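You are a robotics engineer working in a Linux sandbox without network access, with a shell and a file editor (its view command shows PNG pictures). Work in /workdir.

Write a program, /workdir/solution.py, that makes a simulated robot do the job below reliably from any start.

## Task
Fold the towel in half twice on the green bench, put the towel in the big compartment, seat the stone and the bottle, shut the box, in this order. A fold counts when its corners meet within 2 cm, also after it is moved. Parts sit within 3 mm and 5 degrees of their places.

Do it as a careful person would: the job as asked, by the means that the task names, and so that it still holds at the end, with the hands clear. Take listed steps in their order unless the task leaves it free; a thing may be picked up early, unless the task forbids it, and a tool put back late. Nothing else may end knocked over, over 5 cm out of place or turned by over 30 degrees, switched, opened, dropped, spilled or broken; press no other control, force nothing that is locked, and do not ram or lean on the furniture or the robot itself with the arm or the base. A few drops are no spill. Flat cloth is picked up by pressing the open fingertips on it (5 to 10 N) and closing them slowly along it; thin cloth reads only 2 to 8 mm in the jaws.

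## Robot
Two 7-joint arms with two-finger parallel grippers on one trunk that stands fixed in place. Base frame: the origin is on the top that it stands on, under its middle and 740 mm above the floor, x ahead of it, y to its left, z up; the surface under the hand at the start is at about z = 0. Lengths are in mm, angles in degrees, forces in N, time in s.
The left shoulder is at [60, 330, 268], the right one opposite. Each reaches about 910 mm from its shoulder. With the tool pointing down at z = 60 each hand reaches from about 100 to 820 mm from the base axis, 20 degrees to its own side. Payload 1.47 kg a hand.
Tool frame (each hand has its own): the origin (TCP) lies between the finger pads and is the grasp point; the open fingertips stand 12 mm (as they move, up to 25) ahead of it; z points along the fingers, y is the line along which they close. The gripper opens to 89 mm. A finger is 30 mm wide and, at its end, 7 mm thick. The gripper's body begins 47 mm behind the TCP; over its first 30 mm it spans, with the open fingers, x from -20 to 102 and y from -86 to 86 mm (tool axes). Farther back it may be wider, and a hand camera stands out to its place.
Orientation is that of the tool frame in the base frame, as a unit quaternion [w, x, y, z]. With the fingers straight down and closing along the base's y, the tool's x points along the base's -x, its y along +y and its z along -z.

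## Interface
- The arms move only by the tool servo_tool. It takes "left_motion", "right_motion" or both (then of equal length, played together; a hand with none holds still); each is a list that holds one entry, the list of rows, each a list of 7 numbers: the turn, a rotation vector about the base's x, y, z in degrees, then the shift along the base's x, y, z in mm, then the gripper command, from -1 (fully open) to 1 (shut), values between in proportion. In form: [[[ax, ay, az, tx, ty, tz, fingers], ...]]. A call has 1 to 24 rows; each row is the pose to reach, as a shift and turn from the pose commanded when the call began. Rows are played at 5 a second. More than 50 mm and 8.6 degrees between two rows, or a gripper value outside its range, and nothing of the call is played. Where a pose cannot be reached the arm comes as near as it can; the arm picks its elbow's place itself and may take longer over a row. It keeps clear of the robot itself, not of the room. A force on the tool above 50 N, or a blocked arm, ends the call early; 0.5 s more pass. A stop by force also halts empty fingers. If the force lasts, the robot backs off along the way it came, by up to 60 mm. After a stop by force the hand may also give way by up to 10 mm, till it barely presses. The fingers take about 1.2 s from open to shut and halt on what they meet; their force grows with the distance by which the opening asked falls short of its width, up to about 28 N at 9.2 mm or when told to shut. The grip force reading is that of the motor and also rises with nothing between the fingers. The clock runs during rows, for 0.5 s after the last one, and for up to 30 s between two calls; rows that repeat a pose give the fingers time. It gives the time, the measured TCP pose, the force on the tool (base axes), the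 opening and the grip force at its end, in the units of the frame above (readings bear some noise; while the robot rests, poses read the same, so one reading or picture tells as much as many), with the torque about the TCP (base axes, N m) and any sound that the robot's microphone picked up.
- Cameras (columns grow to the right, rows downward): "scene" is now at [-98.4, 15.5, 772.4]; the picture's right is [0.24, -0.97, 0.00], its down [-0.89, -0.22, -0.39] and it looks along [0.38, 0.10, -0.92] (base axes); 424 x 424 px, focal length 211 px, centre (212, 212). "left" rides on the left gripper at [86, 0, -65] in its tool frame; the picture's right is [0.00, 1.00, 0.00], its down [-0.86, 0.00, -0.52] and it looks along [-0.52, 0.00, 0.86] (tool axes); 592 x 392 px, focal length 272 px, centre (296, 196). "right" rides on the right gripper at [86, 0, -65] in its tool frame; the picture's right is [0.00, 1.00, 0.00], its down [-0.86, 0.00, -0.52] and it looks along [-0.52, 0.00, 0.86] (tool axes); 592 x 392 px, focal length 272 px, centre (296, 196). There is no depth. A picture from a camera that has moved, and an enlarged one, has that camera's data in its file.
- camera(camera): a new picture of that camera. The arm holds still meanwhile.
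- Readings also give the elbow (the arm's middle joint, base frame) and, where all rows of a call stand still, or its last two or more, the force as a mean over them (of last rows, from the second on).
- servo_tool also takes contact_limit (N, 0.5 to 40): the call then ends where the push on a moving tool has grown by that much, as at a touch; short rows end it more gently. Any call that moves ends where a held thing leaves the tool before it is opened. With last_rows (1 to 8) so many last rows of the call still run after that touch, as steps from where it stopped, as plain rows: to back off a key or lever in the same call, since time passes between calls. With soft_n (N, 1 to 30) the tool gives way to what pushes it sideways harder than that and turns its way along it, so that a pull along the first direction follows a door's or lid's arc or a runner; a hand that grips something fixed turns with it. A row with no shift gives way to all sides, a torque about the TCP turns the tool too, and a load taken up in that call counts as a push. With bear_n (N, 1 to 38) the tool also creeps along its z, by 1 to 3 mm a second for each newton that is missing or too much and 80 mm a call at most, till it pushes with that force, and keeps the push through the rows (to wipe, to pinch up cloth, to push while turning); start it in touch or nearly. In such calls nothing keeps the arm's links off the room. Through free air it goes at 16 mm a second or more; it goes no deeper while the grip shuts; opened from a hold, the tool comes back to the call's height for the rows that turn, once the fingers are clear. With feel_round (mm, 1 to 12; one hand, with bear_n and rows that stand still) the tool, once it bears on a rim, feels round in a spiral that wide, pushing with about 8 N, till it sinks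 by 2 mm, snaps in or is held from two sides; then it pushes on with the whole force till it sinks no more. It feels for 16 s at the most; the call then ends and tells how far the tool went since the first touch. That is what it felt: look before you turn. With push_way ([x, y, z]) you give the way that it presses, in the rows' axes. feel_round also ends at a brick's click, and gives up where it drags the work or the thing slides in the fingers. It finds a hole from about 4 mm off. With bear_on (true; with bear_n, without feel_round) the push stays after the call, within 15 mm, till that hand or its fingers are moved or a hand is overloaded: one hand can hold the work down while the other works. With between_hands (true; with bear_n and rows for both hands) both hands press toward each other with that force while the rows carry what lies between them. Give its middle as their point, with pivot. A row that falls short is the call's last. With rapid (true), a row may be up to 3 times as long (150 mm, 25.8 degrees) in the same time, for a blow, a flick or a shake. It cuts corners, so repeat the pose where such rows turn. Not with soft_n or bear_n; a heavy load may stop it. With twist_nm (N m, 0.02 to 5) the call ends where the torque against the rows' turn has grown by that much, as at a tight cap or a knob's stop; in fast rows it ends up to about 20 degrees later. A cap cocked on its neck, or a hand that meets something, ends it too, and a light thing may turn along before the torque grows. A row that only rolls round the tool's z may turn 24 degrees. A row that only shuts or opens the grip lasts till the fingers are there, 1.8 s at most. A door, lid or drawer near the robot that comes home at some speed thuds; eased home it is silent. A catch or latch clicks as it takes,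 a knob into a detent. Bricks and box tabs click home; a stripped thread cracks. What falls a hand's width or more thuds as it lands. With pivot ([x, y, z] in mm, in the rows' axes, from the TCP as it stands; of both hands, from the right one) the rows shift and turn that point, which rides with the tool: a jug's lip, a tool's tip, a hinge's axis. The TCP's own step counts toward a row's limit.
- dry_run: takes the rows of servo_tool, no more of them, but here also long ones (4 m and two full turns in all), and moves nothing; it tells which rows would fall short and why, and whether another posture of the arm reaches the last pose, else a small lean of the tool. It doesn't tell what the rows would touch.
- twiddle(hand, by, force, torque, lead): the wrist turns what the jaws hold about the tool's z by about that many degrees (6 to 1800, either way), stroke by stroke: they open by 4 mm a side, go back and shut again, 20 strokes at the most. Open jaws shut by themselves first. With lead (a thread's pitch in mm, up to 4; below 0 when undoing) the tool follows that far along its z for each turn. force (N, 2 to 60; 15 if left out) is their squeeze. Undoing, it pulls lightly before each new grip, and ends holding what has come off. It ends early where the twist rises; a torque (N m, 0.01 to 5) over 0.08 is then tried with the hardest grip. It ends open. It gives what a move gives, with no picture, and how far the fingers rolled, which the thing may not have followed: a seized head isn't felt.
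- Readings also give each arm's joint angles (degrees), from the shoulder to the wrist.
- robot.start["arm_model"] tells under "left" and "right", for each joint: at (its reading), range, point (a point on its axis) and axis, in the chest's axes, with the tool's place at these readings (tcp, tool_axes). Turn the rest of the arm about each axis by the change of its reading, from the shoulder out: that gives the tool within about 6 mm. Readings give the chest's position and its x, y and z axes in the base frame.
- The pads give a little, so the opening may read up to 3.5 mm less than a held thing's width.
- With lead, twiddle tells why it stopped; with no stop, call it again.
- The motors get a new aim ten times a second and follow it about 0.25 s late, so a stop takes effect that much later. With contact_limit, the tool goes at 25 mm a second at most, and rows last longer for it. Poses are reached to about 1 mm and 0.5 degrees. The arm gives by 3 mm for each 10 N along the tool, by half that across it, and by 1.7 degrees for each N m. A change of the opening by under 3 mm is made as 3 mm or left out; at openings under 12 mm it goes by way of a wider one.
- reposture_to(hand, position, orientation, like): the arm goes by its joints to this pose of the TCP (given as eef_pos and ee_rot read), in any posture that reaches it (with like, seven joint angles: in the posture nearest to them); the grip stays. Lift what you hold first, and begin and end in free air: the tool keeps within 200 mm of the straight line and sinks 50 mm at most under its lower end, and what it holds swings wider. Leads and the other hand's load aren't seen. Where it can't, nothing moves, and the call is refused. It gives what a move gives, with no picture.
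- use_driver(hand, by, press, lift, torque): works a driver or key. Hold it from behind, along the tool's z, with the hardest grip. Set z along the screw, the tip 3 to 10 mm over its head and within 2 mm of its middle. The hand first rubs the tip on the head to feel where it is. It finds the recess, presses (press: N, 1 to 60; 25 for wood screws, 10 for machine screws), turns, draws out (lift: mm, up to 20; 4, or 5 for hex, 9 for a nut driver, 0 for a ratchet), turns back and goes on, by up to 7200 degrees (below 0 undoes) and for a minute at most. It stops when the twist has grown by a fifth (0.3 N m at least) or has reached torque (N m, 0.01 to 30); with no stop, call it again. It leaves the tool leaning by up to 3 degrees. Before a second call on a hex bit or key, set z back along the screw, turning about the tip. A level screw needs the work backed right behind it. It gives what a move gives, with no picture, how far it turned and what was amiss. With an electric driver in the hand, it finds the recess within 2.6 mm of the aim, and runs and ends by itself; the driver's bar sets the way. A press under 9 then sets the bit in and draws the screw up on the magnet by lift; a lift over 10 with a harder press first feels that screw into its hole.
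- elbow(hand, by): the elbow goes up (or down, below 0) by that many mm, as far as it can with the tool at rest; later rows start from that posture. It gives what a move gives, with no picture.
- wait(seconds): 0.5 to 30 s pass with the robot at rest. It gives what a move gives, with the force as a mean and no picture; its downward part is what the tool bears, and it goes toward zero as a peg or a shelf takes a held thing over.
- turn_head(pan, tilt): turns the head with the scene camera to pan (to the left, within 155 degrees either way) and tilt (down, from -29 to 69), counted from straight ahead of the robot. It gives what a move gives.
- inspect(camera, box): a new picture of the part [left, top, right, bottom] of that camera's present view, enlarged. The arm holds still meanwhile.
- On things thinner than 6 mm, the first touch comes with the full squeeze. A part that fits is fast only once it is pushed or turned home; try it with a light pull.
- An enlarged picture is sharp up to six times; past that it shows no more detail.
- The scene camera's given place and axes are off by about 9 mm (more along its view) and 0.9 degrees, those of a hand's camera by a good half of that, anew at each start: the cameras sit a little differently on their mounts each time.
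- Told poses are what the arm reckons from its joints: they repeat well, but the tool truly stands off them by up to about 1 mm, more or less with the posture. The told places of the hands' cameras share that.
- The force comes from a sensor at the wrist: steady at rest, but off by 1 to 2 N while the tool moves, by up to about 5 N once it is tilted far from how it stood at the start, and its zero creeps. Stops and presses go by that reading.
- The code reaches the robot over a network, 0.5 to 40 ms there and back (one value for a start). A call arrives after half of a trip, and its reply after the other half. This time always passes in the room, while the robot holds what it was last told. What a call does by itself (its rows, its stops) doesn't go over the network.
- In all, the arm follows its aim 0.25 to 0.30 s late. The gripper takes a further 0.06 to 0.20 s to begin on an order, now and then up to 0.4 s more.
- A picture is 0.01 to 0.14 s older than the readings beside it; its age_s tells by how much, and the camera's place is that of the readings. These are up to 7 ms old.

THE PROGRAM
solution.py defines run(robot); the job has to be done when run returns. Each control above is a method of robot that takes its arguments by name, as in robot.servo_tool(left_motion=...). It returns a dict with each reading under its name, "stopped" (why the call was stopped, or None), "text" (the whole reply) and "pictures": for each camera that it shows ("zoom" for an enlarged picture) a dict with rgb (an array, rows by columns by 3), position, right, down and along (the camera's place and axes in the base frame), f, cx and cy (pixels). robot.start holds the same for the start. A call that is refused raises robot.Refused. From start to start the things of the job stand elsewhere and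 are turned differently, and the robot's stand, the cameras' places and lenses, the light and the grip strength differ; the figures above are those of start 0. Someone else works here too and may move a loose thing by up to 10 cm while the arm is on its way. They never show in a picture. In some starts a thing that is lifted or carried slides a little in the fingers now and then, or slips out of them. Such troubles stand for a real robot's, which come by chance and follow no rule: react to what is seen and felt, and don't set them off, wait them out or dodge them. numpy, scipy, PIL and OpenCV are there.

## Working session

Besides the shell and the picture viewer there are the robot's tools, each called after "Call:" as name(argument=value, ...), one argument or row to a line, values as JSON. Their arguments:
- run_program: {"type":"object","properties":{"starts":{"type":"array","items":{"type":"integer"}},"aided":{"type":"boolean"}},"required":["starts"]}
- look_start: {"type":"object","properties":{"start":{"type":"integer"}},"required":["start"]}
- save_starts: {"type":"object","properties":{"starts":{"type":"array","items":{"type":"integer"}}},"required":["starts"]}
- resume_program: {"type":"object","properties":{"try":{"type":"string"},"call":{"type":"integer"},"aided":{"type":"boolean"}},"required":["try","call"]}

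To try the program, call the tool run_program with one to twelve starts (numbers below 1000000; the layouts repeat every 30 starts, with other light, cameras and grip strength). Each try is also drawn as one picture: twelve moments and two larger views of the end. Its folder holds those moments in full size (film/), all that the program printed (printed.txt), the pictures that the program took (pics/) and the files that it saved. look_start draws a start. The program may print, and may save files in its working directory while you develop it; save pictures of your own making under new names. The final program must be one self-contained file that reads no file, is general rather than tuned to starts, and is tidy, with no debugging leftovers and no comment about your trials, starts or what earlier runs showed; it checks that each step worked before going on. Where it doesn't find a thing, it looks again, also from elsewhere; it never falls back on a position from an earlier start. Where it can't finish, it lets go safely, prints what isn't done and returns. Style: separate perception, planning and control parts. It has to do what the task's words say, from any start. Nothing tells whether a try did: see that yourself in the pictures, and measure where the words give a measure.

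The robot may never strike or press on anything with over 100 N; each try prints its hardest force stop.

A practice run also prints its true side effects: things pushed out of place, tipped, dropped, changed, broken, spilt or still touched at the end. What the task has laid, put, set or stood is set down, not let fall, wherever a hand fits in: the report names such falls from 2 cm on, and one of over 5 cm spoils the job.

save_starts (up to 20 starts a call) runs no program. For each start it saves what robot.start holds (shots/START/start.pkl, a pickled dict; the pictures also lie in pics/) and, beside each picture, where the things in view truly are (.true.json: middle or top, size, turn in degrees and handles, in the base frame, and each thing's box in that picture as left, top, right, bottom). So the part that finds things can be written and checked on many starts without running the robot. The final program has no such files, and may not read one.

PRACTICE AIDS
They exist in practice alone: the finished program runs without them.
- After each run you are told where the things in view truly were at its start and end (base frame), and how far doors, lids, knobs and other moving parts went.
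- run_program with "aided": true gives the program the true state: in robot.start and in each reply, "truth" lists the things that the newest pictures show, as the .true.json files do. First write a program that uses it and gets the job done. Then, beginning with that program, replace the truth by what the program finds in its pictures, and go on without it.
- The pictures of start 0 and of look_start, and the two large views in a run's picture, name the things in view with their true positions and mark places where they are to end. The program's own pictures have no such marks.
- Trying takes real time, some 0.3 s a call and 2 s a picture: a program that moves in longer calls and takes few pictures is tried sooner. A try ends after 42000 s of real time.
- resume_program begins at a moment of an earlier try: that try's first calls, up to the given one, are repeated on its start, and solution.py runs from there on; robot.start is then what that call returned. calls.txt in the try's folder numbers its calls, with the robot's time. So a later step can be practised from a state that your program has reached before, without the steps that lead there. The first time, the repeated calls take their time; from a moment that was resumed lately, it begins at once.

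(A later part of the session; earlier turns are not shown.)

View /workdir/dev/m.png

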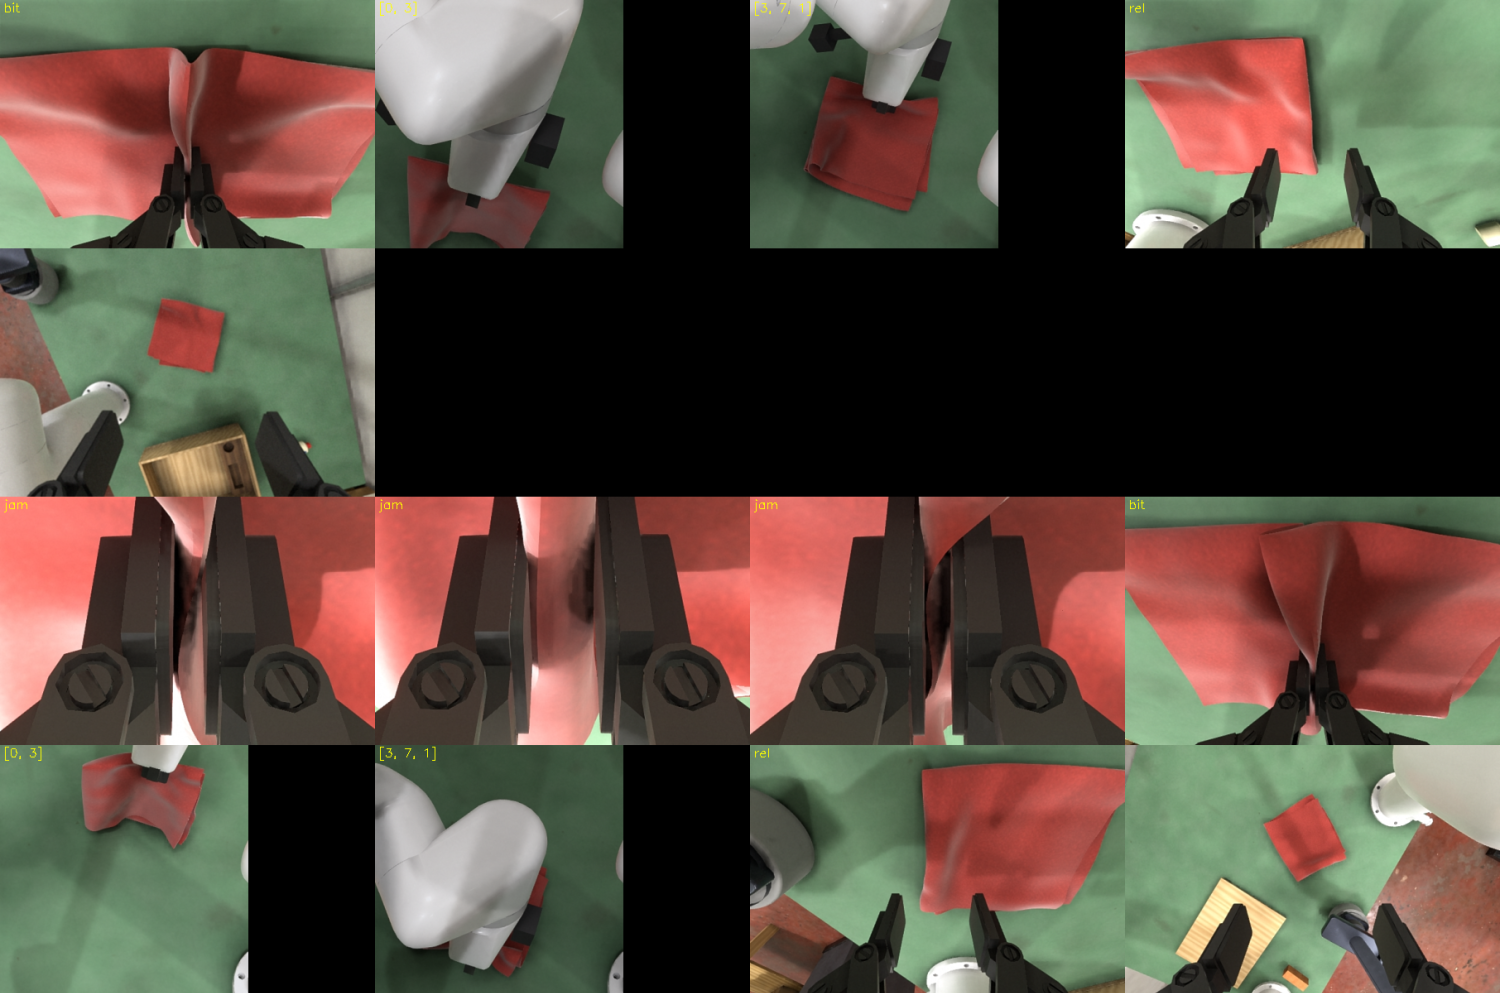

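```bash
cd /workdir && for e in 2 3 5 6 7 8; do echo "== e$e"; sed -n '4,14p' dev/e$e.py | cut -c1-190; done; cat dev/stow.py | cut -c1-220; for r in $(seq 40 67); do echo "== $r: $(head -1 runs/0${r}_start*/printed.txt | cut -c1-150) || $(grep -E 'TOWEL' runs/0${r}_start*/printed.txt | tail -1 | sed 's/.*dist//')"; done
```

```text
== e2
    place, (stroke, station) = restore(robot, V.get('state', '039_start19/s143.pkl')); arms = place.arms
    T = place.towel = Towel([place.eyes.look(V.get('cam', 'right'))], place.bench)
    K = KK(); R = T.prism; m = K[:, :2].mean(0); cs = R.corners(); c = cs[norm(cs - m).argmin()]
    diag = R.yaw + 45 + 90 * np.round((heading(R.centre - c) - R.yaw - 45) / 90)
    ref = np.r_[m, diag]; tw('start', ref)
    if V.get('at'): diag += V['at']; m = T.outline[(T.outline @ direction(diag)).argmin()]
    tip = np.r_[m, diag]
    W = V.get('W', 88.); turned = V.get('turned', 90.)
    def pose(jaw, w, z=0., along=0., lean=0.):
        f = placed(tip, V['inset'] + along, 0., turned)
        return replace(jaw, lean=lean * jaw.side).pose(np.r_[f, z, 0], max(w, 3.))
== e3
    def st(w, z):
        s = base.copy(); s[:, :3] = placed(base[:, :3], d0 + V.get('anchor', 0.) * (W - w) / 2); s[:, 3] = z
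        s[:, 4] = min(np.degrees(np.arctan2(V.get('h', 3.), w + 7)), V.get('maxtilt', 8)); return s
    place.rest(other(approach[0][0])); place.rise(approach[0][0])
    arms.grip({hand: W for hand, _ in approach})
    for hand, joints in approach: place.go(hand, joints)
    f.stance = course.stance
    arms.move(f._poses(st(W, 56.), W), step=20.0, settle=1)
    arms.move(f._poses(st(W, 6.), W), step=6.0, contact_limit=6.0)
    ws = np.r_[[W] * 4, np.linspace(W, V.get('shut', 0.), V.get('n', 10) + 1)[1:], V.get('shut', 0.)]
    arms.play({h: [f._poses(st(w, 6.), max(w, 3.))[h] for w in ws] for h in f.hands}, dict.fromkeys(f.hands, ws), bear_n=V.get('F', 6.))
== e5
    place, (stroke, station) = restore(robot, V.get('state', '039_start19/s143.pkl')); arms = place.arms
    T = place.towel = Towel([place.eyes.look('right')], place.bench); room = place.room.without('towel')
    K = KK(); ref = np.r_[K[:, :2].mean(0), 48.]; tw('start', ref)   # along: pushing way; across: scooping way
    W, inner, push = 88., V.get('inner', 68.), V.get('push', 26.)
    def bp(j, w, z): return j.pose(np.r_[placed(ref, inner - w / 2, V.get('inset', 62.)), z, np.degrees(np.arctan2(3., w + 7))], w)
    mid = (inner + push) / 2
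    def sp(j, y, z, tilt=50., w=50., along=mid, turned=90.):
        t = np.radians(tilt); f = placed(placed(ref, along, y, turned), w / 2 * np.cos(t))
        return j.pose(np.r_[f, z + (w / 2 + 6.5) * np.sin(t), tilt], max(w, 3.))
    best = []
    for s1, s2, lean in itertools.product((1, -1), (1, -1), (0, 12)):
== e6
    place, (stroke, station) = restore(robot, V.get('state', '039_start19/s121.pkl')); arms = place.arms
    T = place.towel = Towel([place.eyes.look(V.get('cam', 'right'))], place.bench); place.eyes.look('scene')
    way0, sheet0 = Stroke.way.fget, Stroke.sheet.fget; WAY = tuple(map(tuple, V['way']))
    Stroke.way = property(lambda s: WAY if s.kind == 'quarter' else way0(s))
    a0 = WAY[0][0] - 10
    Stroke.sheet = property(lambda s: Rect(np.array([(a0 + 185) / 2, 0.0]), 0.0, (185 - a0, s.width)) if s.kind == 'quarter' else sheet0(s))
    f = Folder(place, Packer(place))
    holds = folded_holds(T, stroke, station)
    if V.get('inset'):
        holds = [Hold(Stroke('quarter', (np.sign(sum(h.stroke.offsets)) * (V['inset'] - 76.25),), HALF_SIDE), [placed(h.bites[int(sum(h.stroke.offsets) > 0)], 0., np.sign(sum(h.stroke.offset
        Stroke.next_holds = lambda s, frames: [Hold(STOW, [placed(frames, 17.0, -np.sign(s.offsets[0]) * (17.0 - HALF_SIDE / 2), -45 * np.sign(s.offsets[0]))])] if s.kind == 'quarter' else [
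== e7
    place, (stroke, station) = restore(robot, V.get('state', '039_start19/s121.pkl')); arms = place.arms
    T = place.towel = Towel([place.eyes.look(V.get('cam', 'right'))], place.bench)
    K = KK(); near, far = ([2, 3], [0, 1])[::V.get('end', 1)]
    a, b = K[near, :2].mean(0), K[far, :2].mean(0); ref = np.r_[a, heading(b - a)]
    side = np.sign((T.prism.centre - a) @ left_of(b - a)); y = side * V.get('inset', 50.)
    W, inner = V.get('W', 48.), V.get('inner', 38.)
    def pose(jaw, along, z, tilt=0., w=3., y=y): return jaw.pose(np.r_[placed(ref, along, y), z, tilt], max(w, 3.))
    def bp(jaw, w, z): return pose(jaw, inner - W / 2 + V.get('anchor', 1.) * (W - w) / 2, z, min(np.degrees(np.arctan2(V.get('h', 3.), w + 7)), V.get('maxtilt', 8)), w)
    room = place.room.without('towel')
    jaw = max([Jaw(h, s) for h in V.get('hands', HANDS) for s in (side * V.get('cs', 1),)], key=lambda j: float(arm_margin(j.hand, upright_posture(j.hand, bp(j, W, 0.)), room, 56.))); hand =
    tw('start', ref); target = at_height(placed(ref, 25., y / 2)[:2], 15.)
== e8
    place, (stroke, station) = restore(robot, V.get('state', '039_start19/s121.pkl')); arms = place.arms
    T = place.towel = Towel([place.eyes.look(V.get('cam', 'right'))], place.bench)
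    K = KK(); room = place.room.without('towel'); W, inner = V.get('W', 56.), V.get('inner', 42.); opts = []
    for end, hands in itertools.product(V.get('ends', (1, -1)), (HANDS, HANDS[::-1])):
        near, far = ([2, 3], [0, 1])[::end]
        a, b = K[near, :2].mean(0), K[far, :2].mean(0); ref = np.r_[a, heading(b - a)]; L = norm(b - a)
        side = int(np.sign((T.prism.centre - a) @ left_of(b - a))); leans = V.get('leans', (0., 16.))
        stance = (Jaw(hands[0], -side, leans[0]), Jaw(hands[1], side, leans[1]))
        def S(along, z, tilt=0., ref=ref, side=side): return np.array([np.r_[placed(ref, along, side * y), z, tilt] for y in V.get('ys', (30., 130.))])
        joints = {j.hand: upright_posture(j.hand, j.pose(s)) for j, s in zip(stance, S(15, 0))}
        m = -99 if np.isnan(list(joints.values())).any() else way_margin(stance, joints, [S(15, 0), S(L / 2, 115), S(L - 30, 5)], room)
def stow(place, V):
    arms = place.arms; T = place.towel; K = KK(); R = T.prism; m = K[:, :2].mean(0); cs = R.corners(); c = cs[norm(cs - m).argmin()]
    diag = R.yaw + 45 + 90 * np.round((heading(R.centre - c) - R.yaw - 45) / 90)
    tip = np.r_[m, diag]; box = place.things['box']; centre = box.pose.outward(at_height(COMPARTMENT.centre, 0.0))[:2]
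    W, inner, anchor = V.get('W', 70.), V.get('inner', 48.), V.get('anchor', .7); room = place.room.without('towel').with_open_box(); WAY = V['way']; TURN = V.get('turn', 0.)
    def S(f, along, z, tilt=0.): return np.r_[placed(f, along, 0., TURN), z, tilt][None]
    def B(w, z): return S(tip, inner, z) if TURN else S(tip, inner - W / 2 + anchor * (W - w) / 2, z, min(np.degrees(np.arctan2(V.get('h', 3.3), w + 7)), 7))
    opts = []
    for hand, side, k in itertools.product(HANDS, (1, -1), range(-2, 3)):
        jaw = Jaw(hand, side); st = np.r_[centre, diag + wrap(box.yaw + 45 - diag, 90) + 90 * k]; q = upright_posture(hand, jaw.pose(B(W, 0.)[0]))
        if not np.isnan(q).any() and not np.isnan(upright_posture(hand, jaw.pose(S(st, 0, 200)[0]))).any():
            opts.append((min(way_margin((jaw,), {hand: q}, [B(W, 3.), S(tip, 60, 270.), *[S(st, *w) for w in WAY]], room), 15) - abs(k), jaw, st))
    m, jaw, st = max(opts, key=lambda o: o[0]); hand = jaw.hand; print(jaw, round(m))
    f = Folder.__new__(Folder); f.place, f.arms, f.stance = place, arms, (jaw,)
    tw('pre', tip)
    place.rest(other(hand)); arms.grip({hand: W}); place.travel(hand, jaw.pose(B(W, 90.)[0], W))
    arms.move(f._poses(B(W, 40.), W), settle=1); arms.move(f._poses(B(W, 8.), W), step=6., contact_limit=6.)
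    ws = np.r_[[W] * 4, np.linspace(W, V.get('shut', 0.), 11)[1:], V.get('shut', 0.)]
    arms.play({hand: [jaw.pose(B(w, 8.)[0], max(w, 3.)) for w in ws]}, {hand: ws}, bear_n=V.get('F', 8.))
    f.state = B(0., 8.); arms.move(f._poses(f.state)); snap(place, hand, None, 'bit'); tw(f'bit {arms.width(hand)}', tip); place.eyes.look('scene')
    f._glide([S(tip, 70, 120.), S(tip, 120, 270.), S(st, *WAY[0])], 32., settle=2); zoom(place, 'scene', at_height(centre, 100.), 200., 'hang'); tw('hang', st)
    f._glide([S(st, *w) for w in WAY[1:]], 20., settle=1); tw('laid', st); snap(place, hand, None, 'laid')
    f.let_go(V.get('rel', 30.))
    place.look_at(at_height(centre, 10.), 300.); snap(place, [h for h in HANDS if np.abs(arms.joints(h) - resting_posture(h)).max() > 3][0], None, 'stowed'); tw('stowed', st)
== 40: {'off': -70} ||  [6, 29, 31, 37, 59, 61]
== 41: {'inset': 8, 'W': 76, 'anchor': 1} ||  [18, 32, 32, 92, 108, 118]
== 42: {'inset': 28, 'W': 88, 'turned': 90, 'h': 0} ||  [14, 21, 23, 24, 26, 41]
== 43: {'at': 'centre', 'inset': 14, 'W': 50, 'anchor': 0} ||  [22, 47, 53, 67, 67, 87]
== 44: {'at': 180, 'inset': 26} ||  [21, 38, 39, 47, 68, 71]
== 45: {'at': 90, 'inset': 26} ||  [15, 50, 63, 65, 82, 89]
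== 46: {'at': -90, 'inset': 26} ||  [6, 24, 30, 33, 50, 53]
== 47: {'anchor': 1, 'inner': 38} ||  [10, 23, 24, 81, 82, 96]
== 48: {'anchor': 1, 'inner': 28, 'W': 38} ||  [6, 15, 265, 271, 271, 277]
== 49: {'anchor': -1, 'inner': 30, 'W': 36} ||  [14, 14, 288, 290, 294, 296]
== 50: {'end': 1} ||  [12, 18, 21, 45, 46, 51]
== 51: {'end': -1} ||  [12, 24, 28, 30, 31, 39]
== 52: {'end': -1, 'tilt': -35, 'inset': 35} ||  [9, 15, 254, 257, 266, 269]
== 53: {'anchor': 1, 'inner': 38, 'drag': 80} ||  [11, 12, 263, 266, 266, 269]
== 54: {'anchor': 1, 'inner': 38, 'drag': 80, 'pat': 1} ||  [9, 12, 265, 268, 275, 278]
== 55: {} ||  [25, 31, 72, 96, 99, 124]
== 56: {'way': [[-90, 300], [30, 245], [150, 165], [235, 105], [130, 85], [30, 9]], 'inner': 38, 'anchor': 1, 'snaps': [0, 3]} ||  [98, 105, 172, 184, 200, 263]
== 57: {'hands': ['right']} ||  [10, 11, 291, 292, 295, 296]
== 58: {'hands': ['left']} ||  [10, 11, 291, 292, 295, 296]
== 59: {'hands': ['right'], 'F': 9, 'sweep': [2.5, 2, 1.5, 1, 0.5, 0, 1.5]} ||  [10, 11, 291, 292, 295, 296]
== 60: {'hands': ['right'], 'W': 70, 'inner': 55, 'anchor': 1, 'h': 1.5, 'F': 9} ||  [10, 11, 291, 292, 295, 296]
== 61: {'way': [[-90, 290], [30, 235], [150, 160], [235, 100], [130, 80], [45, 9]], 'inset': 66, 'W': 68, 'inner': 52, 'h': 2, 'F': 8, 'anchor': 0.6, 'snaps' ||  [13, 28, 29, 33, 41, 46]
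== 62: {'inset': 66, 'W': 60, 'inner': 45, 'h': 2, 'F': 8, 'anchor': 0.7, 'land': 45, 'end': -1, 'wipes': [[-95, 66, 0], [-85, 30, -10], [-85, 120, 10]]} ||  [12, 13, 13, 16, 18, 24]
== 63: {'wipes': [[-92, 2.5]]} ||  [12, 26, 78, 81, 84, 89]
== 64: {'inset': 66, 'W': 54, 'inner': 40, 'h': 2, 'F': 8, 'anchor': 0.7, 'land': 42, 'end': -1, 'twist': [0, 30, 70, 80, 70, 30], 'wipes': [[-95, 66, 0], [- ||  [9, 12, 284, 285, 293, 294]
== 65: {'inset': 85, 'W': 54, 'inner': 40, 'h': 2, 'F': 8, 'anchor': 0.7, 'land': 42, 'end': -1, 'wipes': [[-95, 85, 0], [-100, 70, 45], [-100, 85, -45]]} ||  [8, 18, 25, 27, 39, 47]
== 66: {'inset': 66, 'W': 54, 'inner': 40, 'h': 2, 'F': 8, 'anchor': 0.7, 'land': 42, 'end': -1, 'twist': [0, 30, 70, 80, 70, 30], 'wipes': [[-95, 66, 0], [- ||  [14, 20, 22, 24, 27, 29]
== 67: {'wipes': [[72, 2.5]]} ||  [13, 15, 290, 296, 299, 305]
```

```bash
cd /workdir/dev && python3 build.py && python3 seen.py 080_start0 080_start1 && cp m.png m1.png && python3 seen.py 080_start2 080_start4 && cp m.png m2.png
```

```text
(no output)
```

View /workdir/dev/m1.png

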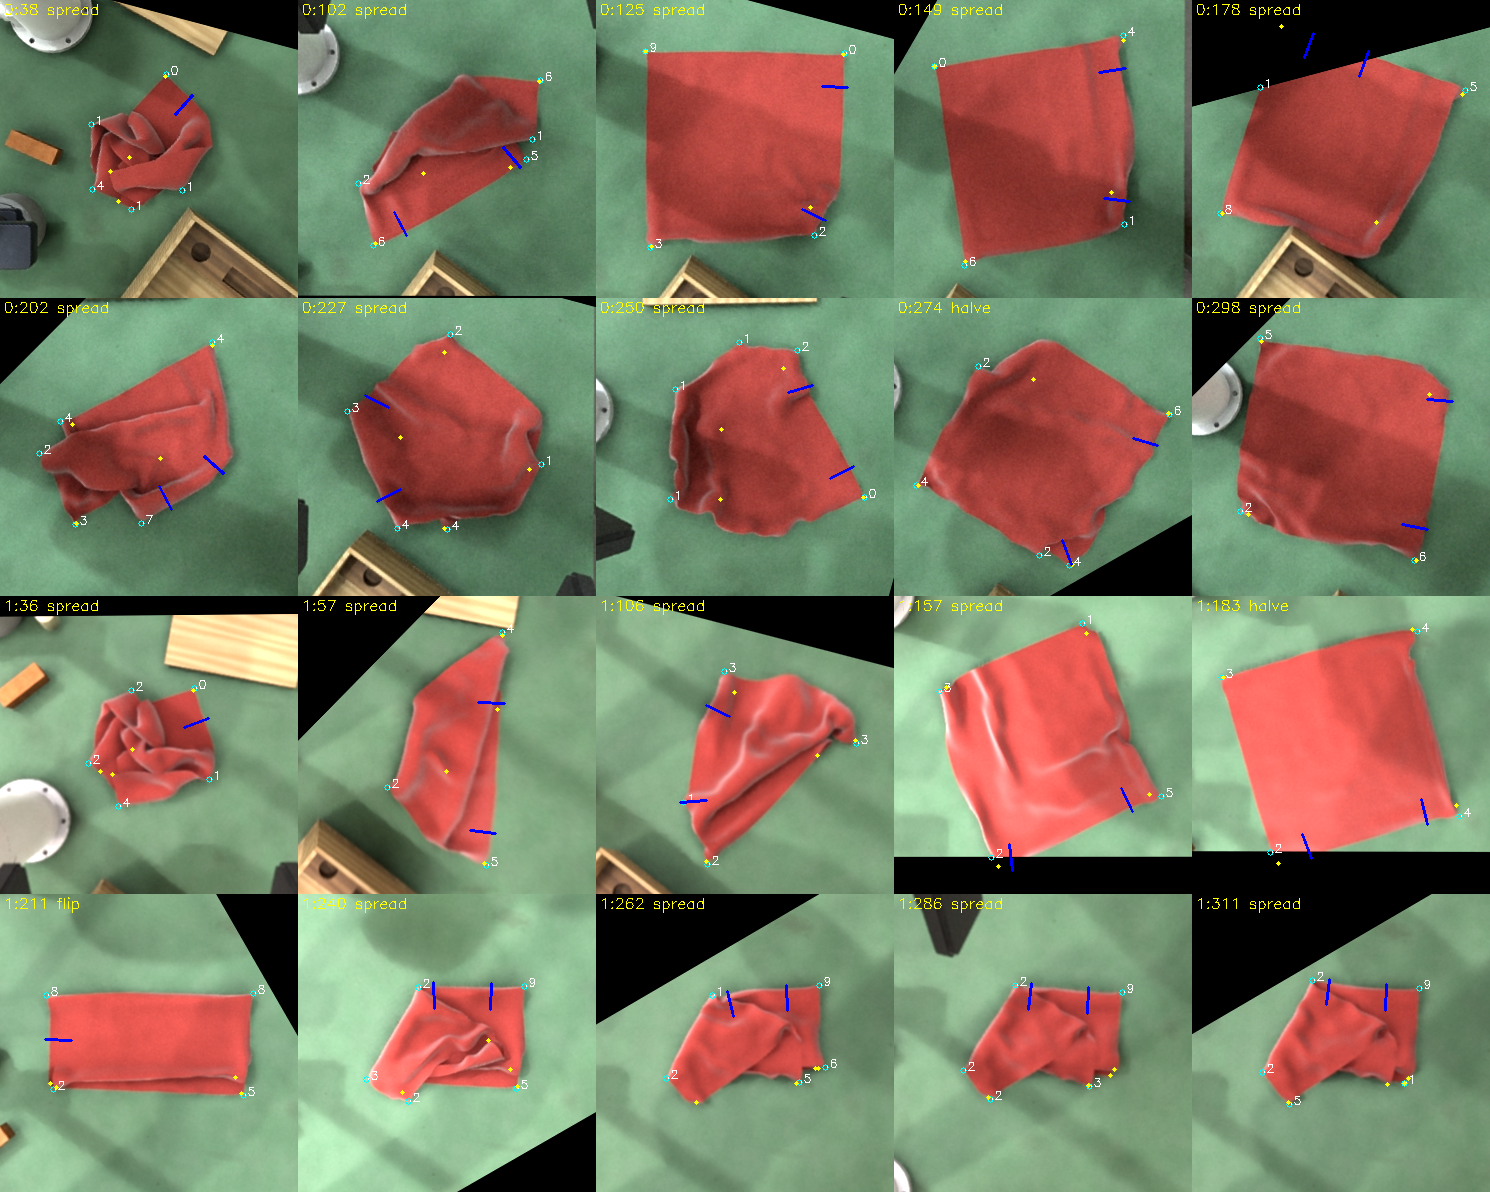

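View /workdir/dev/m2.png

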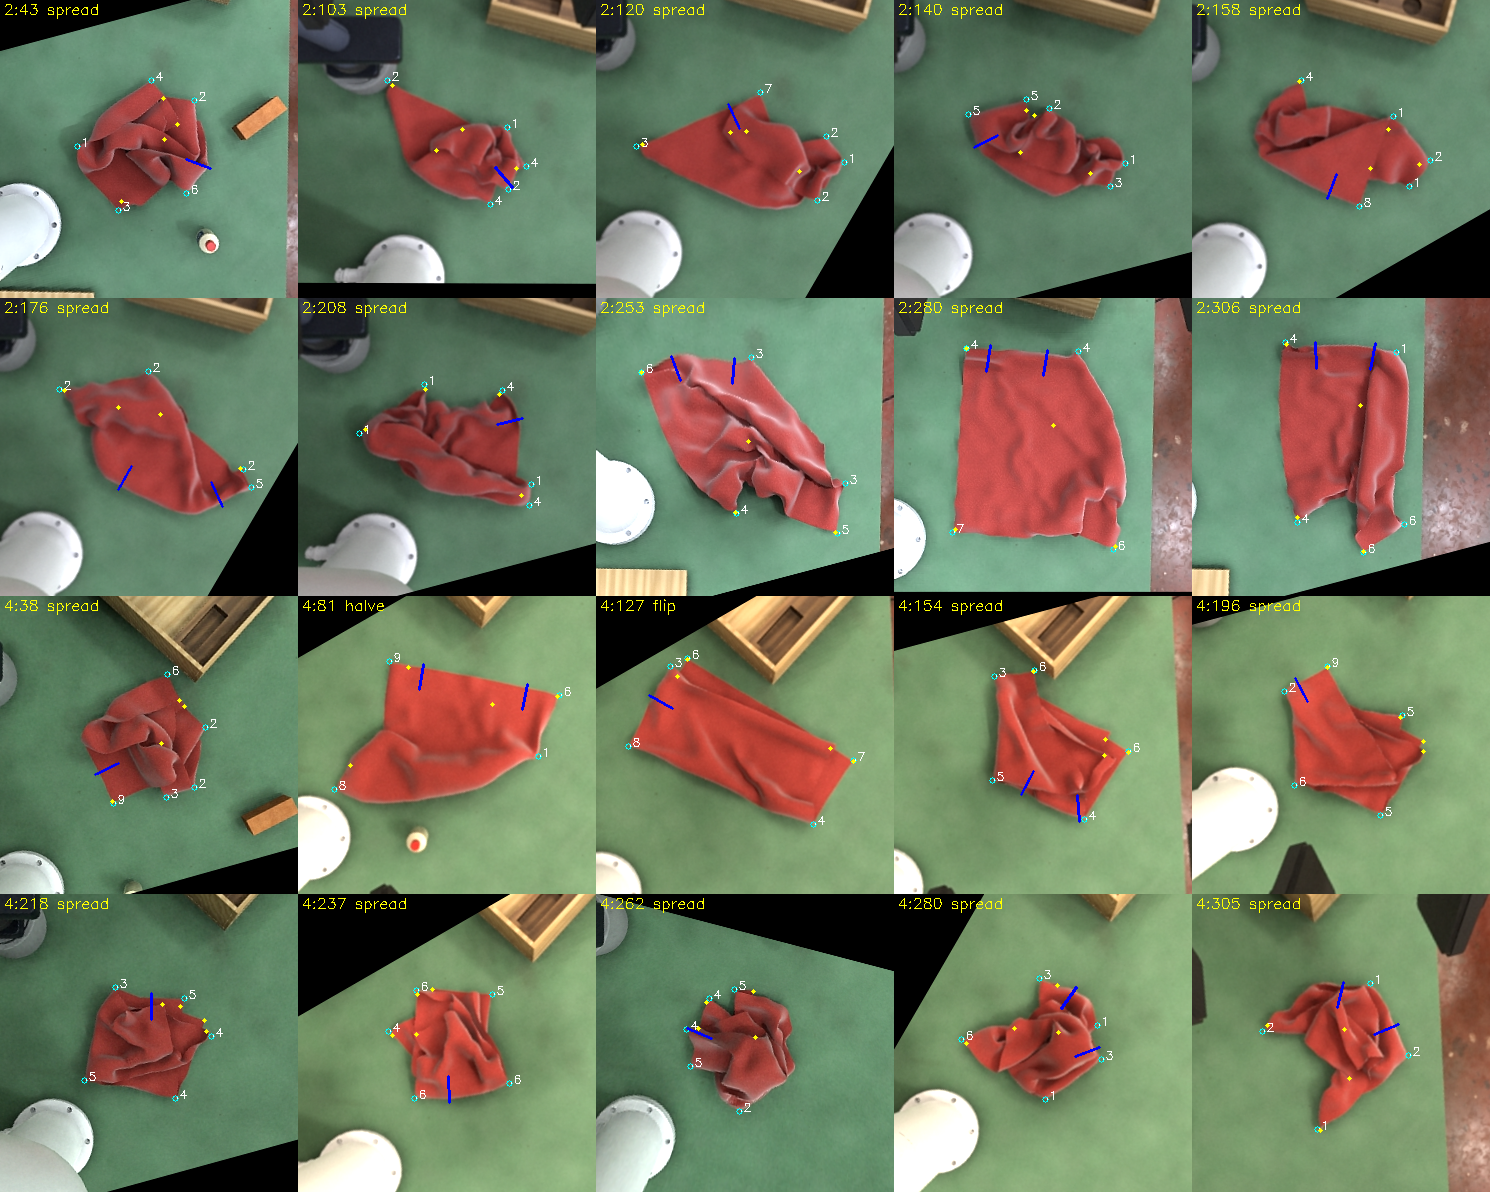

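```bash
cd /workdir && cat > dev/e11.py <<'E'
def run(robot):
  try:
    V = pop_variant()
    place, _ = restore(robot, V.get('state', '039_start19/s096.pkl')); arms = place.arms
    place.eyes.look('scene'); T = place.find_towel(KK()[:, :2].mean(0))
    c = KK()[:, :2].mean(0); ref = np.r_[c, 0.]; tw('pre', ref); print(c, place.room.prisms['box'])
    for start, moves in V['drags']:
        c = KK()[:, :2].mean(0); best = None
        for yaw in range(0, 180, 30):
            states = [np.r_[c + start + np.array(m[:2]), yaw + m[2], 0., 0.][None] for m in [(0, 0, 0)] + moves]
            m, jaw = best_jaw(place, states)
            if best is None or m > best[0]: best = m, jaw, states
        m, jaw, states = best; hand = jaw.hand; f = mk(place, (jaw,)); rub = Rub(V.get('W', 88.), V.get('W', 88.), 0., 0., V.get('F', 6.))
        over(place, f, states[0][:, :3], rub.first); f._touch(states[0][:, :3], rub); t0 = arms.reply['time']
        f._play([states[0] + [0, 0, 0, 2, 0]] * 3, bear_n=rub.force)
        for s in states[1:]:
            f._glide([s], V.get('step', 12.), settle=1, bear_n=rub.force); snap(place, hand); tw('moved', s[0, :3]); print(arms.force(hand), arms.reply['time'] - t0)
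        f.let_go(); place.find_towel(KK()[:, :2].mean(0)); snap(place, [h for h in HANDS if np.abs(arms.joints(h) - resting_posture(h)).max() > 3][0])
  except Exception: print(traceback.format_exc()[-400:])
E
python3 dev/build.py dev/tail.py dev/res.py dev/side.py dev/e10.py dev/e11.py
echo '[{"drags": [[[0,0], [[0,0,60],[0,0,0],[-60,0,0],[0,0,0],[0,60,0],[0,0,0]]]]}]' > dev/queue.json
```

```text
(no output)
```

Call:
resume_program(
  try="039_start19",
  call=96,
  aided=true,
)

```text
start 19: the program ran to its end; ended at 292 s after 34 calls; force stops 0; side effects: none; picture: runs/090_start19/film.png
truly, at the start (base frame, mm): towel middle [291.0, -171.0, 14.0], its own corners [[273.0, -173.0, 1.0], [237.0, -217.0, 13.0], [243.0, -240.0, 10.0], [372.0, -79.0, 1.0]], 30% lying open; green bench top [314.0, -164.0, 0.0], turned -87.0 degrees; cleaning kit box middle [255.0, -574.0, 31.0], turned -89.0 degrees; oilstone middle [37.0, 219.0, 13.0], turned 171.0 degrees; dropper bottle middle [377.0, -21.0, 23.0], turned -50.0 degrees; kit box lid middle [258.0, 199.0, 20.0], turned 176.0 degrees
truly, at the end (base frame, mm): towel middle [310.0, -105.0, 4.0], its own corners [[186.0, -29.0, 1.0], [181.0, -255.0, 3.0], [477.0, -225.0, 1.0], [421.0, 64.0, 1.0]], 85% lying open; green bench top [314.0, -164.0, 0.0], turned -87.0 degrees; big compartment top [224.0, -575.0, 6.0], turned -89.0 degrees; cleaning kit box middle [255.0, -574.0, 31.0], turned -89.0 degrees; oilstone middle [37.0, 219.0, 13.0], turned 171.0 degrees; dropper bottle middle [532.0, -574.0, 14.0], turned -85.0 degrees; kit box lid middle [258.0, 199.0, 20.0], turned 176.0 degrees
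pre top 30 [[-97,106,1],[-148,-132,3],[133,-138,1],[111,163,1]] 243 393
[ 332.8 -113.2] Rect(centre=array([ 255.5, -575.1]), yaw=1.5628083944320679, size=(264.0, 201.99998474121094), height=np.float64(62.0), rim=0.0)
moved top 29 [[28,142,1],[-200,29,3],[16,-185,1],[181,-9,1]] 241 383
[-0.2 -0.9  4.9] 4.300000000000011
moved top 31 [[-104,103,1],[-146,-112,3],[105,-137,1],[132,125,1]] 237 365
[0.  0.2 6.6] 6.899999999999977
moved top 27 [[-66,87,2],[-152,-101,3],[89,-158,1],[156,108,1]] 223 372
[ 2.4 -0.1  6.6] 8.899999999999977
moved top 24 [[-107,123,1],[-208,-59,3],[50,-175,1],[140,116,1]] 247 389
[-2.   0.4  7.3] 10.899999999999977
moved top 23 [[-115,94,1],[-180,-85,3],[48,-186,1],[131,95,1]] 247 360
[ 0.3 -2.4  6.1] 12.899999999999977
moved top 23 [[-85,146,1],[-202,-47,3],[70,-168,1],[165,109,1]] 252 398
[0.1 1.5 6.1] 14.899999999999977
```

```bash
cd /workdir && python3 dev/cat.py 090
```

```text
(no output)
```

View /workdir/dev/m.png

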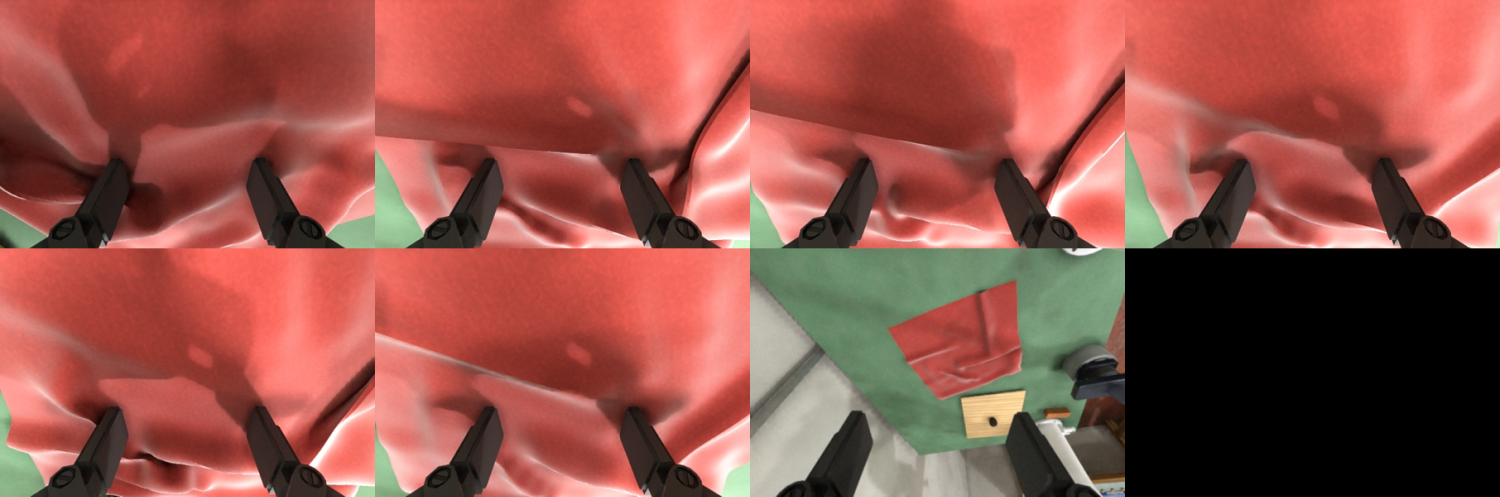

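```bash
cd /workdir && cat > dev/e12.py <<'E'
def enl(place, hand, centre, radius):
    whole = place.eyes.look(hand); pixels = whole.project(drum(radius, 0, 20) + at_height(centre, 0.0))
    size = np.array(whole.rgb.shape[1::-1]); box = [int(v) for v in (*pixels.min(0).clip(0, size), *pixels.max(0).clip(0, size))]
    out = place.arms.robot.inspect(camera=hand, box=box); print(_S['calls'], box, out['pictures']['zoom']['rgb'].shape, end=' ')
def run(robot):
  try:
    place = _S['place'] = Workplace(Spy(robot)); place.survey(); T = place.find_towel(); arms = place.arms; keep(place)
    hand = [h for h in HANDS if np.abs(arms.joints(h) - resting_posture(h)).max() > 3][0]
    goals = [arms.aim[hand].shifted(at_height(140 * direction(a), 0.)) for a in range(0, 360, 30)]
    Q = np.array([follow(hand, arms.joints(hand), straight(arms.aim[hand], g))[-1] for g in goals])
    m = np.minimum(posture_margin(hand, Q, place.room), 15) - np.array([norm(g.outward([86, 0, -65])[:2] - T.prism.centre) for g in goals]) / 30
    for r in (200., 120.): enl(place, hand, T.prism.centre, r)
    arms.move({hand: goals[m.argmax()]}, settle=2)
    for r in (200., 120.): enl(place, hand, T.prism.centre, r)
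  except Exception: print(traceback.format_exc()[-400:])
E
python3 dev/build.py dev/tail.py dev/e12.py
```

```text
(no output)
```

Call:
run_program(
  starts=[0,1,2,3,5,7],
  aided=true,
)

```text
start 0: the program ran to its end; ended at 60 s after 38 calls; force stops 0; side effects: none; picture: runs/091_start0/film.png
truly, at the start (base frame, mm): towel middle [200.0, 112.0, 16.0], its own corners [[180.0, 106.0, 1.0], [164.0, 37.0, 12.0], [151.0, 84.0, 24.0], [236.0, 231.0, 1.0]], 26% lying open; green bench top [274.0, 112.0, 0.0], turned -90.0 degrees; big compartment top [255.0, -162.0, 6.0], turned -37.0 degrees; cleaning kit box middle [273.0, -138.0, 31.0], turned -37.0 degrees; oilstone middle [38.0, 120.0, 13.0], turned 157.0 degrees; dropper bottle middle [71.0, 542.0, 23.0], turned 163.0 degrees; kit box lid middle [284.0, 424.0, 20.0], turned -29.0 degrees
truly, at the end (base frame, mm): towel middle [200.0, 112.0, 16.0], its own corners [[180.0, 106.0, 1.0], [164.0, 37.0, 12.0], [151.0, 84.0, 24.0], [236.0, 231.0, 1.0]], 26% lying open; green bench top [274.0, 112.0, 0.0], turned -90.0 degrees; big compartment top [255.0, -162.0, 6.0], turned -37.0 degrees; cleaning kit box middle [273.0, -138.0, 31.0], turned -37.0 degrees; oilstone middle [38.0, 120.0, 13.0], turned 157.0 degrees; kit box lid middle [284.0, 424.0, 20.0], turned -29.0 degrees
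Traceback (most recent call last):
  File "solution.py", line 2402, in run
    place = _S['place'] = Workplace(Spy(robot)); place.survey(); T = place.find_towel(); arms = place.arms; keep(place)
                                                                                                            ^^^^
NameError: name 'keep' is not defined

start 1: the program ran to its end; ended at 59 s after 36 calls; force stops 0; side effects: none; picture: runs/091_start1/film.png
truly, at the start (base frame, mm): towel middle [238.0, -217.0, 16.0], its own corners [[220.0, -220.0, 1.0], [170.0, -253.0, 15.0], [188.0, -258.0, 22.0], [314.0, -128.0, 1.0]], 28% lying open; green bench top [283.0, -219.0, 0.0], turned -91.0 degrees; cleaning kit box middle [173.0, -586.0, 31.0], turned -38.0 degrees; oilstone middle [55.0, -127.0, 13.0], turned 38.0 degrees; kit box lid middle [391.0, 21.0, 20.0], turned 170.0 degrees
truly, at the end (base frame, mm): towel middle [238.0, -217.0, 16.0], its own corners [[220.0, -220.0, 1.0], [170.0, -253.0, 15.0], [188.0, -258.0, 22.0], [314.0, -128.0, 1.0]], 28% lying open; green bench top [283.0, -219.0, 0.0], turned -91.0 degrees; big compartment top [154.0, -611.0, 6.0], turned -38.0 degrees; cleaning kit box middle [173.0, -586.0, 31.0], turned -38.0 degrees; oilstone middle [55.0, -127.0, 13.0], turned 38.0 degrees; dropper bottle middle [93.0, -24.0, 23.0], turned -137.0 degrees; kit box lid middle [391.0, 21.0, 20.0], turned 170.0 degrees
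Traceback (most recent call last):
  File "solution.py", line 2402, in run
    place = _S['place'] = Workplace(Spy(robot)); place.survey(); T = place.find_towel(); arms = place.arms; keep(place)
                                                                                                            ^^^^
NameError: name 'keep' is not defined

start 2: the program ran to its end; ended at 76 s after 44 calls; force stops 0; side effects: none; picture: runs/091_start2/film.png
truly, at the start (base frame, mm): towel middle [263.0, -210.0, 16.0], its own corners [[285.0, -199.0, 1.0], [306.0, -176.0, 23.0], [284.0, -136.0, 14.0], [218.0, -295.0, 1.0]], 28% lying open; green bench top [126.0, -187.0, 0.0], turned 89.0 degrees; big compartment top [328.0, 191.0, 6.0], turned 164.0 degrees; cleaning kit box middle [320.0, 162.0, 31.0], turned 164.0 degrees; oilstone middle [425.0, -170.0, 13.0], turned -143.0 degrees; dropper bottle middle [346.0, -352.0, 23.0], turned -98.0 degrees; kit box lid middle [41.0, -532.0, 20.0], turned 89.0 degrees
truly, at the end (base frame, mm): towel middle [263.0, -210.0, 16.0], its own corners [[285.0, -199.0, 1.0], [306.0, -176.0, 23.0], [284.0, -136.0, 14.0], [218.0, -295.0, 1.0]], 28% lying open; green bench top [126.0, -187.0, 0.0], turned 89.0 degrees; big compartment top [328.0, 191.0, 6.0], turned 164.0 degrees; cleaning kit box middle [320.0, 162.0, 31.0], turned 164.0 degrees; oilstone middle [425.0, -170.0, 13.0], turned -143.0 degrees; dropper bottle middle [346.0, -352.0, 23.0], turned -98.0 degrees; kit box lid middle [41.0, -532.0, 20.0], turned 89.0 degrees
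Traceback (most recent call last):
  File "solution.py", line 2402, in run
    place = _S['place'] = Workplace(Spy(robot)); place.survey(); T = place.find_towel(); arms = place.arms; keep(place)
                                                                                                            ^^^^
NameError: name 'keep' is not defined

start 3: the program ran to its end; ended at 75 s after 41 calls; force stops 0; side effects: none; picture: runs/091_start3/film.png
truly, at the start (base frame, mm): towel middle [317.0, -187.0, 16.0], its own corners [[339.0, -185.0, 1.0], [356.0, -121.0, 7.0], [337.0, -122.0, 7.0], [261.0, -284.0, 1.0]], 29% lying open; green bench top [196.0, -212.0, 0.0], turned 95.0 degrees; big compartment top [252.0, 51.0, 6.0], turned -15.0 degrees; cleaning kit box middle [260.0, 81.0, 31.0], turned -15.0 degrees; oilstone middle [355.0, -324.0, 13.0], turned -89.0 degrees; dropper bottle middle [453.0, -502.0, 23.0], turned -139.0 degrees; kit box lid middle [170.0, -620.0, 20.0], turned -135.0 degrees
truly, at the end (base frame, mm): towel middle [317.0, -187.0, 16.0], its own corners [[339.0, -185.0, 1.0], [356.0, -121.0, 7.0], [337.0, -122.0, 7.0], [261.0, -284.0, 1.0]], 29% lying open; green bench top [196.0, -212.0, 0.0], turned 95.0 degrees; big compartment top [252.0, 51.0, 6.0], turned -15.0 degrees; cleaning kit box middle [260.0, 81.0, 31.0], turned -15.0 degrees; oilstone middle [355.0, -324.0, 13.0], turned -89.0 degrees; dropper bottle middle [453.0, -502.0, 23.0], turned -139.0 degrees; kit box lid middle [170.0, -620.0, 20.0], turned -135.0 degrees
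Traceback (most recent call last):
  File "solution.py", line 2402, in run
    place = _S['place'] = Workplace(Spy(robot)); place.survey(); T = place.find_towel(); arms = place.arms; keep(place)
                                                                                                            ^^^^
NameError: name 'keep' is not defined

start 5: the program ran to its end; ended at 70 s after 38 calls; force stops 0; side effects: none; picture: runs/091_start5/film.png
truly, at the start (base frame, mm): towel middle [252.0, 42.0, 18.0], its own corners [[270.0, 50.0, 1.0], [282.0, 113.0, 26.0], [289.0, 98.0, 42.0], [212.0, -70.0, 1.0]], 26% lying open; green bench top [150.0, 38.0, 0.0], turned 96.0 degrees; big compartment top [295.0, 355.0, 6.0], turned -2.0 degrees; cleaning kit box middle [296.0, 386.0, 31.0], turned -2.0 degrees; oilstone middle [411.0, -6.0, 13.0], turned 30.0 degrees; dropper bottle middle [412.0, -352.0, 23.0], turned 126.0 degrees; kit box lid middle [335.0, -181.0, 20.0], turned 96.0 degrees
truly, at the end (base frame, mm): towel middle [252.0, 42.0, 18.0], its own corners [[270.0, 50.0, 1.0], [282.0, 113.0, 26.0], [289.0, 98.0, 42.0], [212.0, -70.0, 1.0]], 26% lying open; green bench top [150.0, 38.0, 0.0], turned 96.0 degrees; big compartment top [295.0, 355.0, 6.0], turned -2.0 degrees; cleaning kit box middle [296.0, 386.0, 31.0], turned -2.0 degrees; oilstone middle [411.0, -6.0, 13.0], turned 30.0 degrees; dropper bottle middle [412.0, -352.0, 23.0], turned 126.0 degrees; kit box lid middle [335.0, -181.0, 20.0], turned 96.0 degrees
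Traceback (most recent call last):
  File "solution.py", line 2402, in run
    place = _S['place'] = Workplace(Spy(robot)); place.survey(); T = place.find_towel(); arms = place.arms; keep(place)
                                                                                                            ^^^^
NameError: name 'keep' is not defined

start 7: the program ran to its end; ended at 69 s after 43 calls; force stops 0; side effects: none; picture: runs/091_start7/film.png
truly, at the start (base frame, mm): towel middle [245.0, 151.0, 14.0], its own corners [[224.0, 144.0, 1.0], [199.0, 108.0, 24.0], [198.0, 90.0, 19.0], [312.0, 257.0, 1.0]], 29% lying open; green bench top [304.0, 104.0, 0.0], turned -94.0 degrees; big compartment top [284.0, -271.0, 6.0], turned -39.0 degrees; cleaning kit box middle [303.0, -247.0, 31.0], turned -39.0 degrees; oilstone middle [70.0, 151.0, 13.0], turned 37.0 degrees; kit box lid middle [407.0, 464.0, 20.0], turned -141.0 degrees
truly, at the end (base frame, mm): towel middle [245.0, 151.0, 14.0], its own corners [[224.0, 144.0, 1.0], [199.0, 108.0, 24.0], [198.0, 90.0, 19.0], [312.0, 257.0, 1.0]], 29% lying open; green bench top [304.0, 104.0, 0.0], turned -94.0 degrees; big compartment top [284.0, -271.0, 6.0], turned -39.0 degrees; cleaning kit box middle [303.0, -247.0, 31.0], turned -39.0 degrees; oilstone middle [70.0, 151.0, 13.0], turned 37.0 degrees; kit box lid middle [407.0, 464.0, 20.0], turned -141.0 degrees; red plug middle [64.0, -849.0, 7.0], turned -4.0 degrees
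Traceback (most recent call last):
  File "solution.py", line 2402, in run
    place = _S['place'] = Workplace(Spy(robot)); place.survey(); T = place.find_towel(); arms = place.arms; keep(place)
                                                                                                            ^^^^
NameError: name 'keep' is not defined
```

```bash
cd /workdir && python3 dev/build.py dev/tail.py dev/res.py dev/e12.py; cat > dev/chk.py <<'E'
import ast,builtins,sys,symtable
src=open('/workdir/solution.py').read(); top=symtable.symtable(src,'s','exec')
defined={s.get_name() for s in top.get_symbols() if s.is_assigned() or s.is_imported() or s.is_namespace()}|set(dir(builtins))
used=set()
def walk(t):
    for s in t.get_symbols():
        if s.is_global() and s.is_referenced():
            used.add(s.get_name())
            if s.get_name() not in defined: print('undefined',s.get_name(),'in',t.get_name())
    for c in t.get_children(): walk(c)
walk(top)
if len(sys.argv)>1: print('unused',sorted(defined-used-set(dir(builtins))))
E
python3 dev/chk.py
```

```text
(no output)
```

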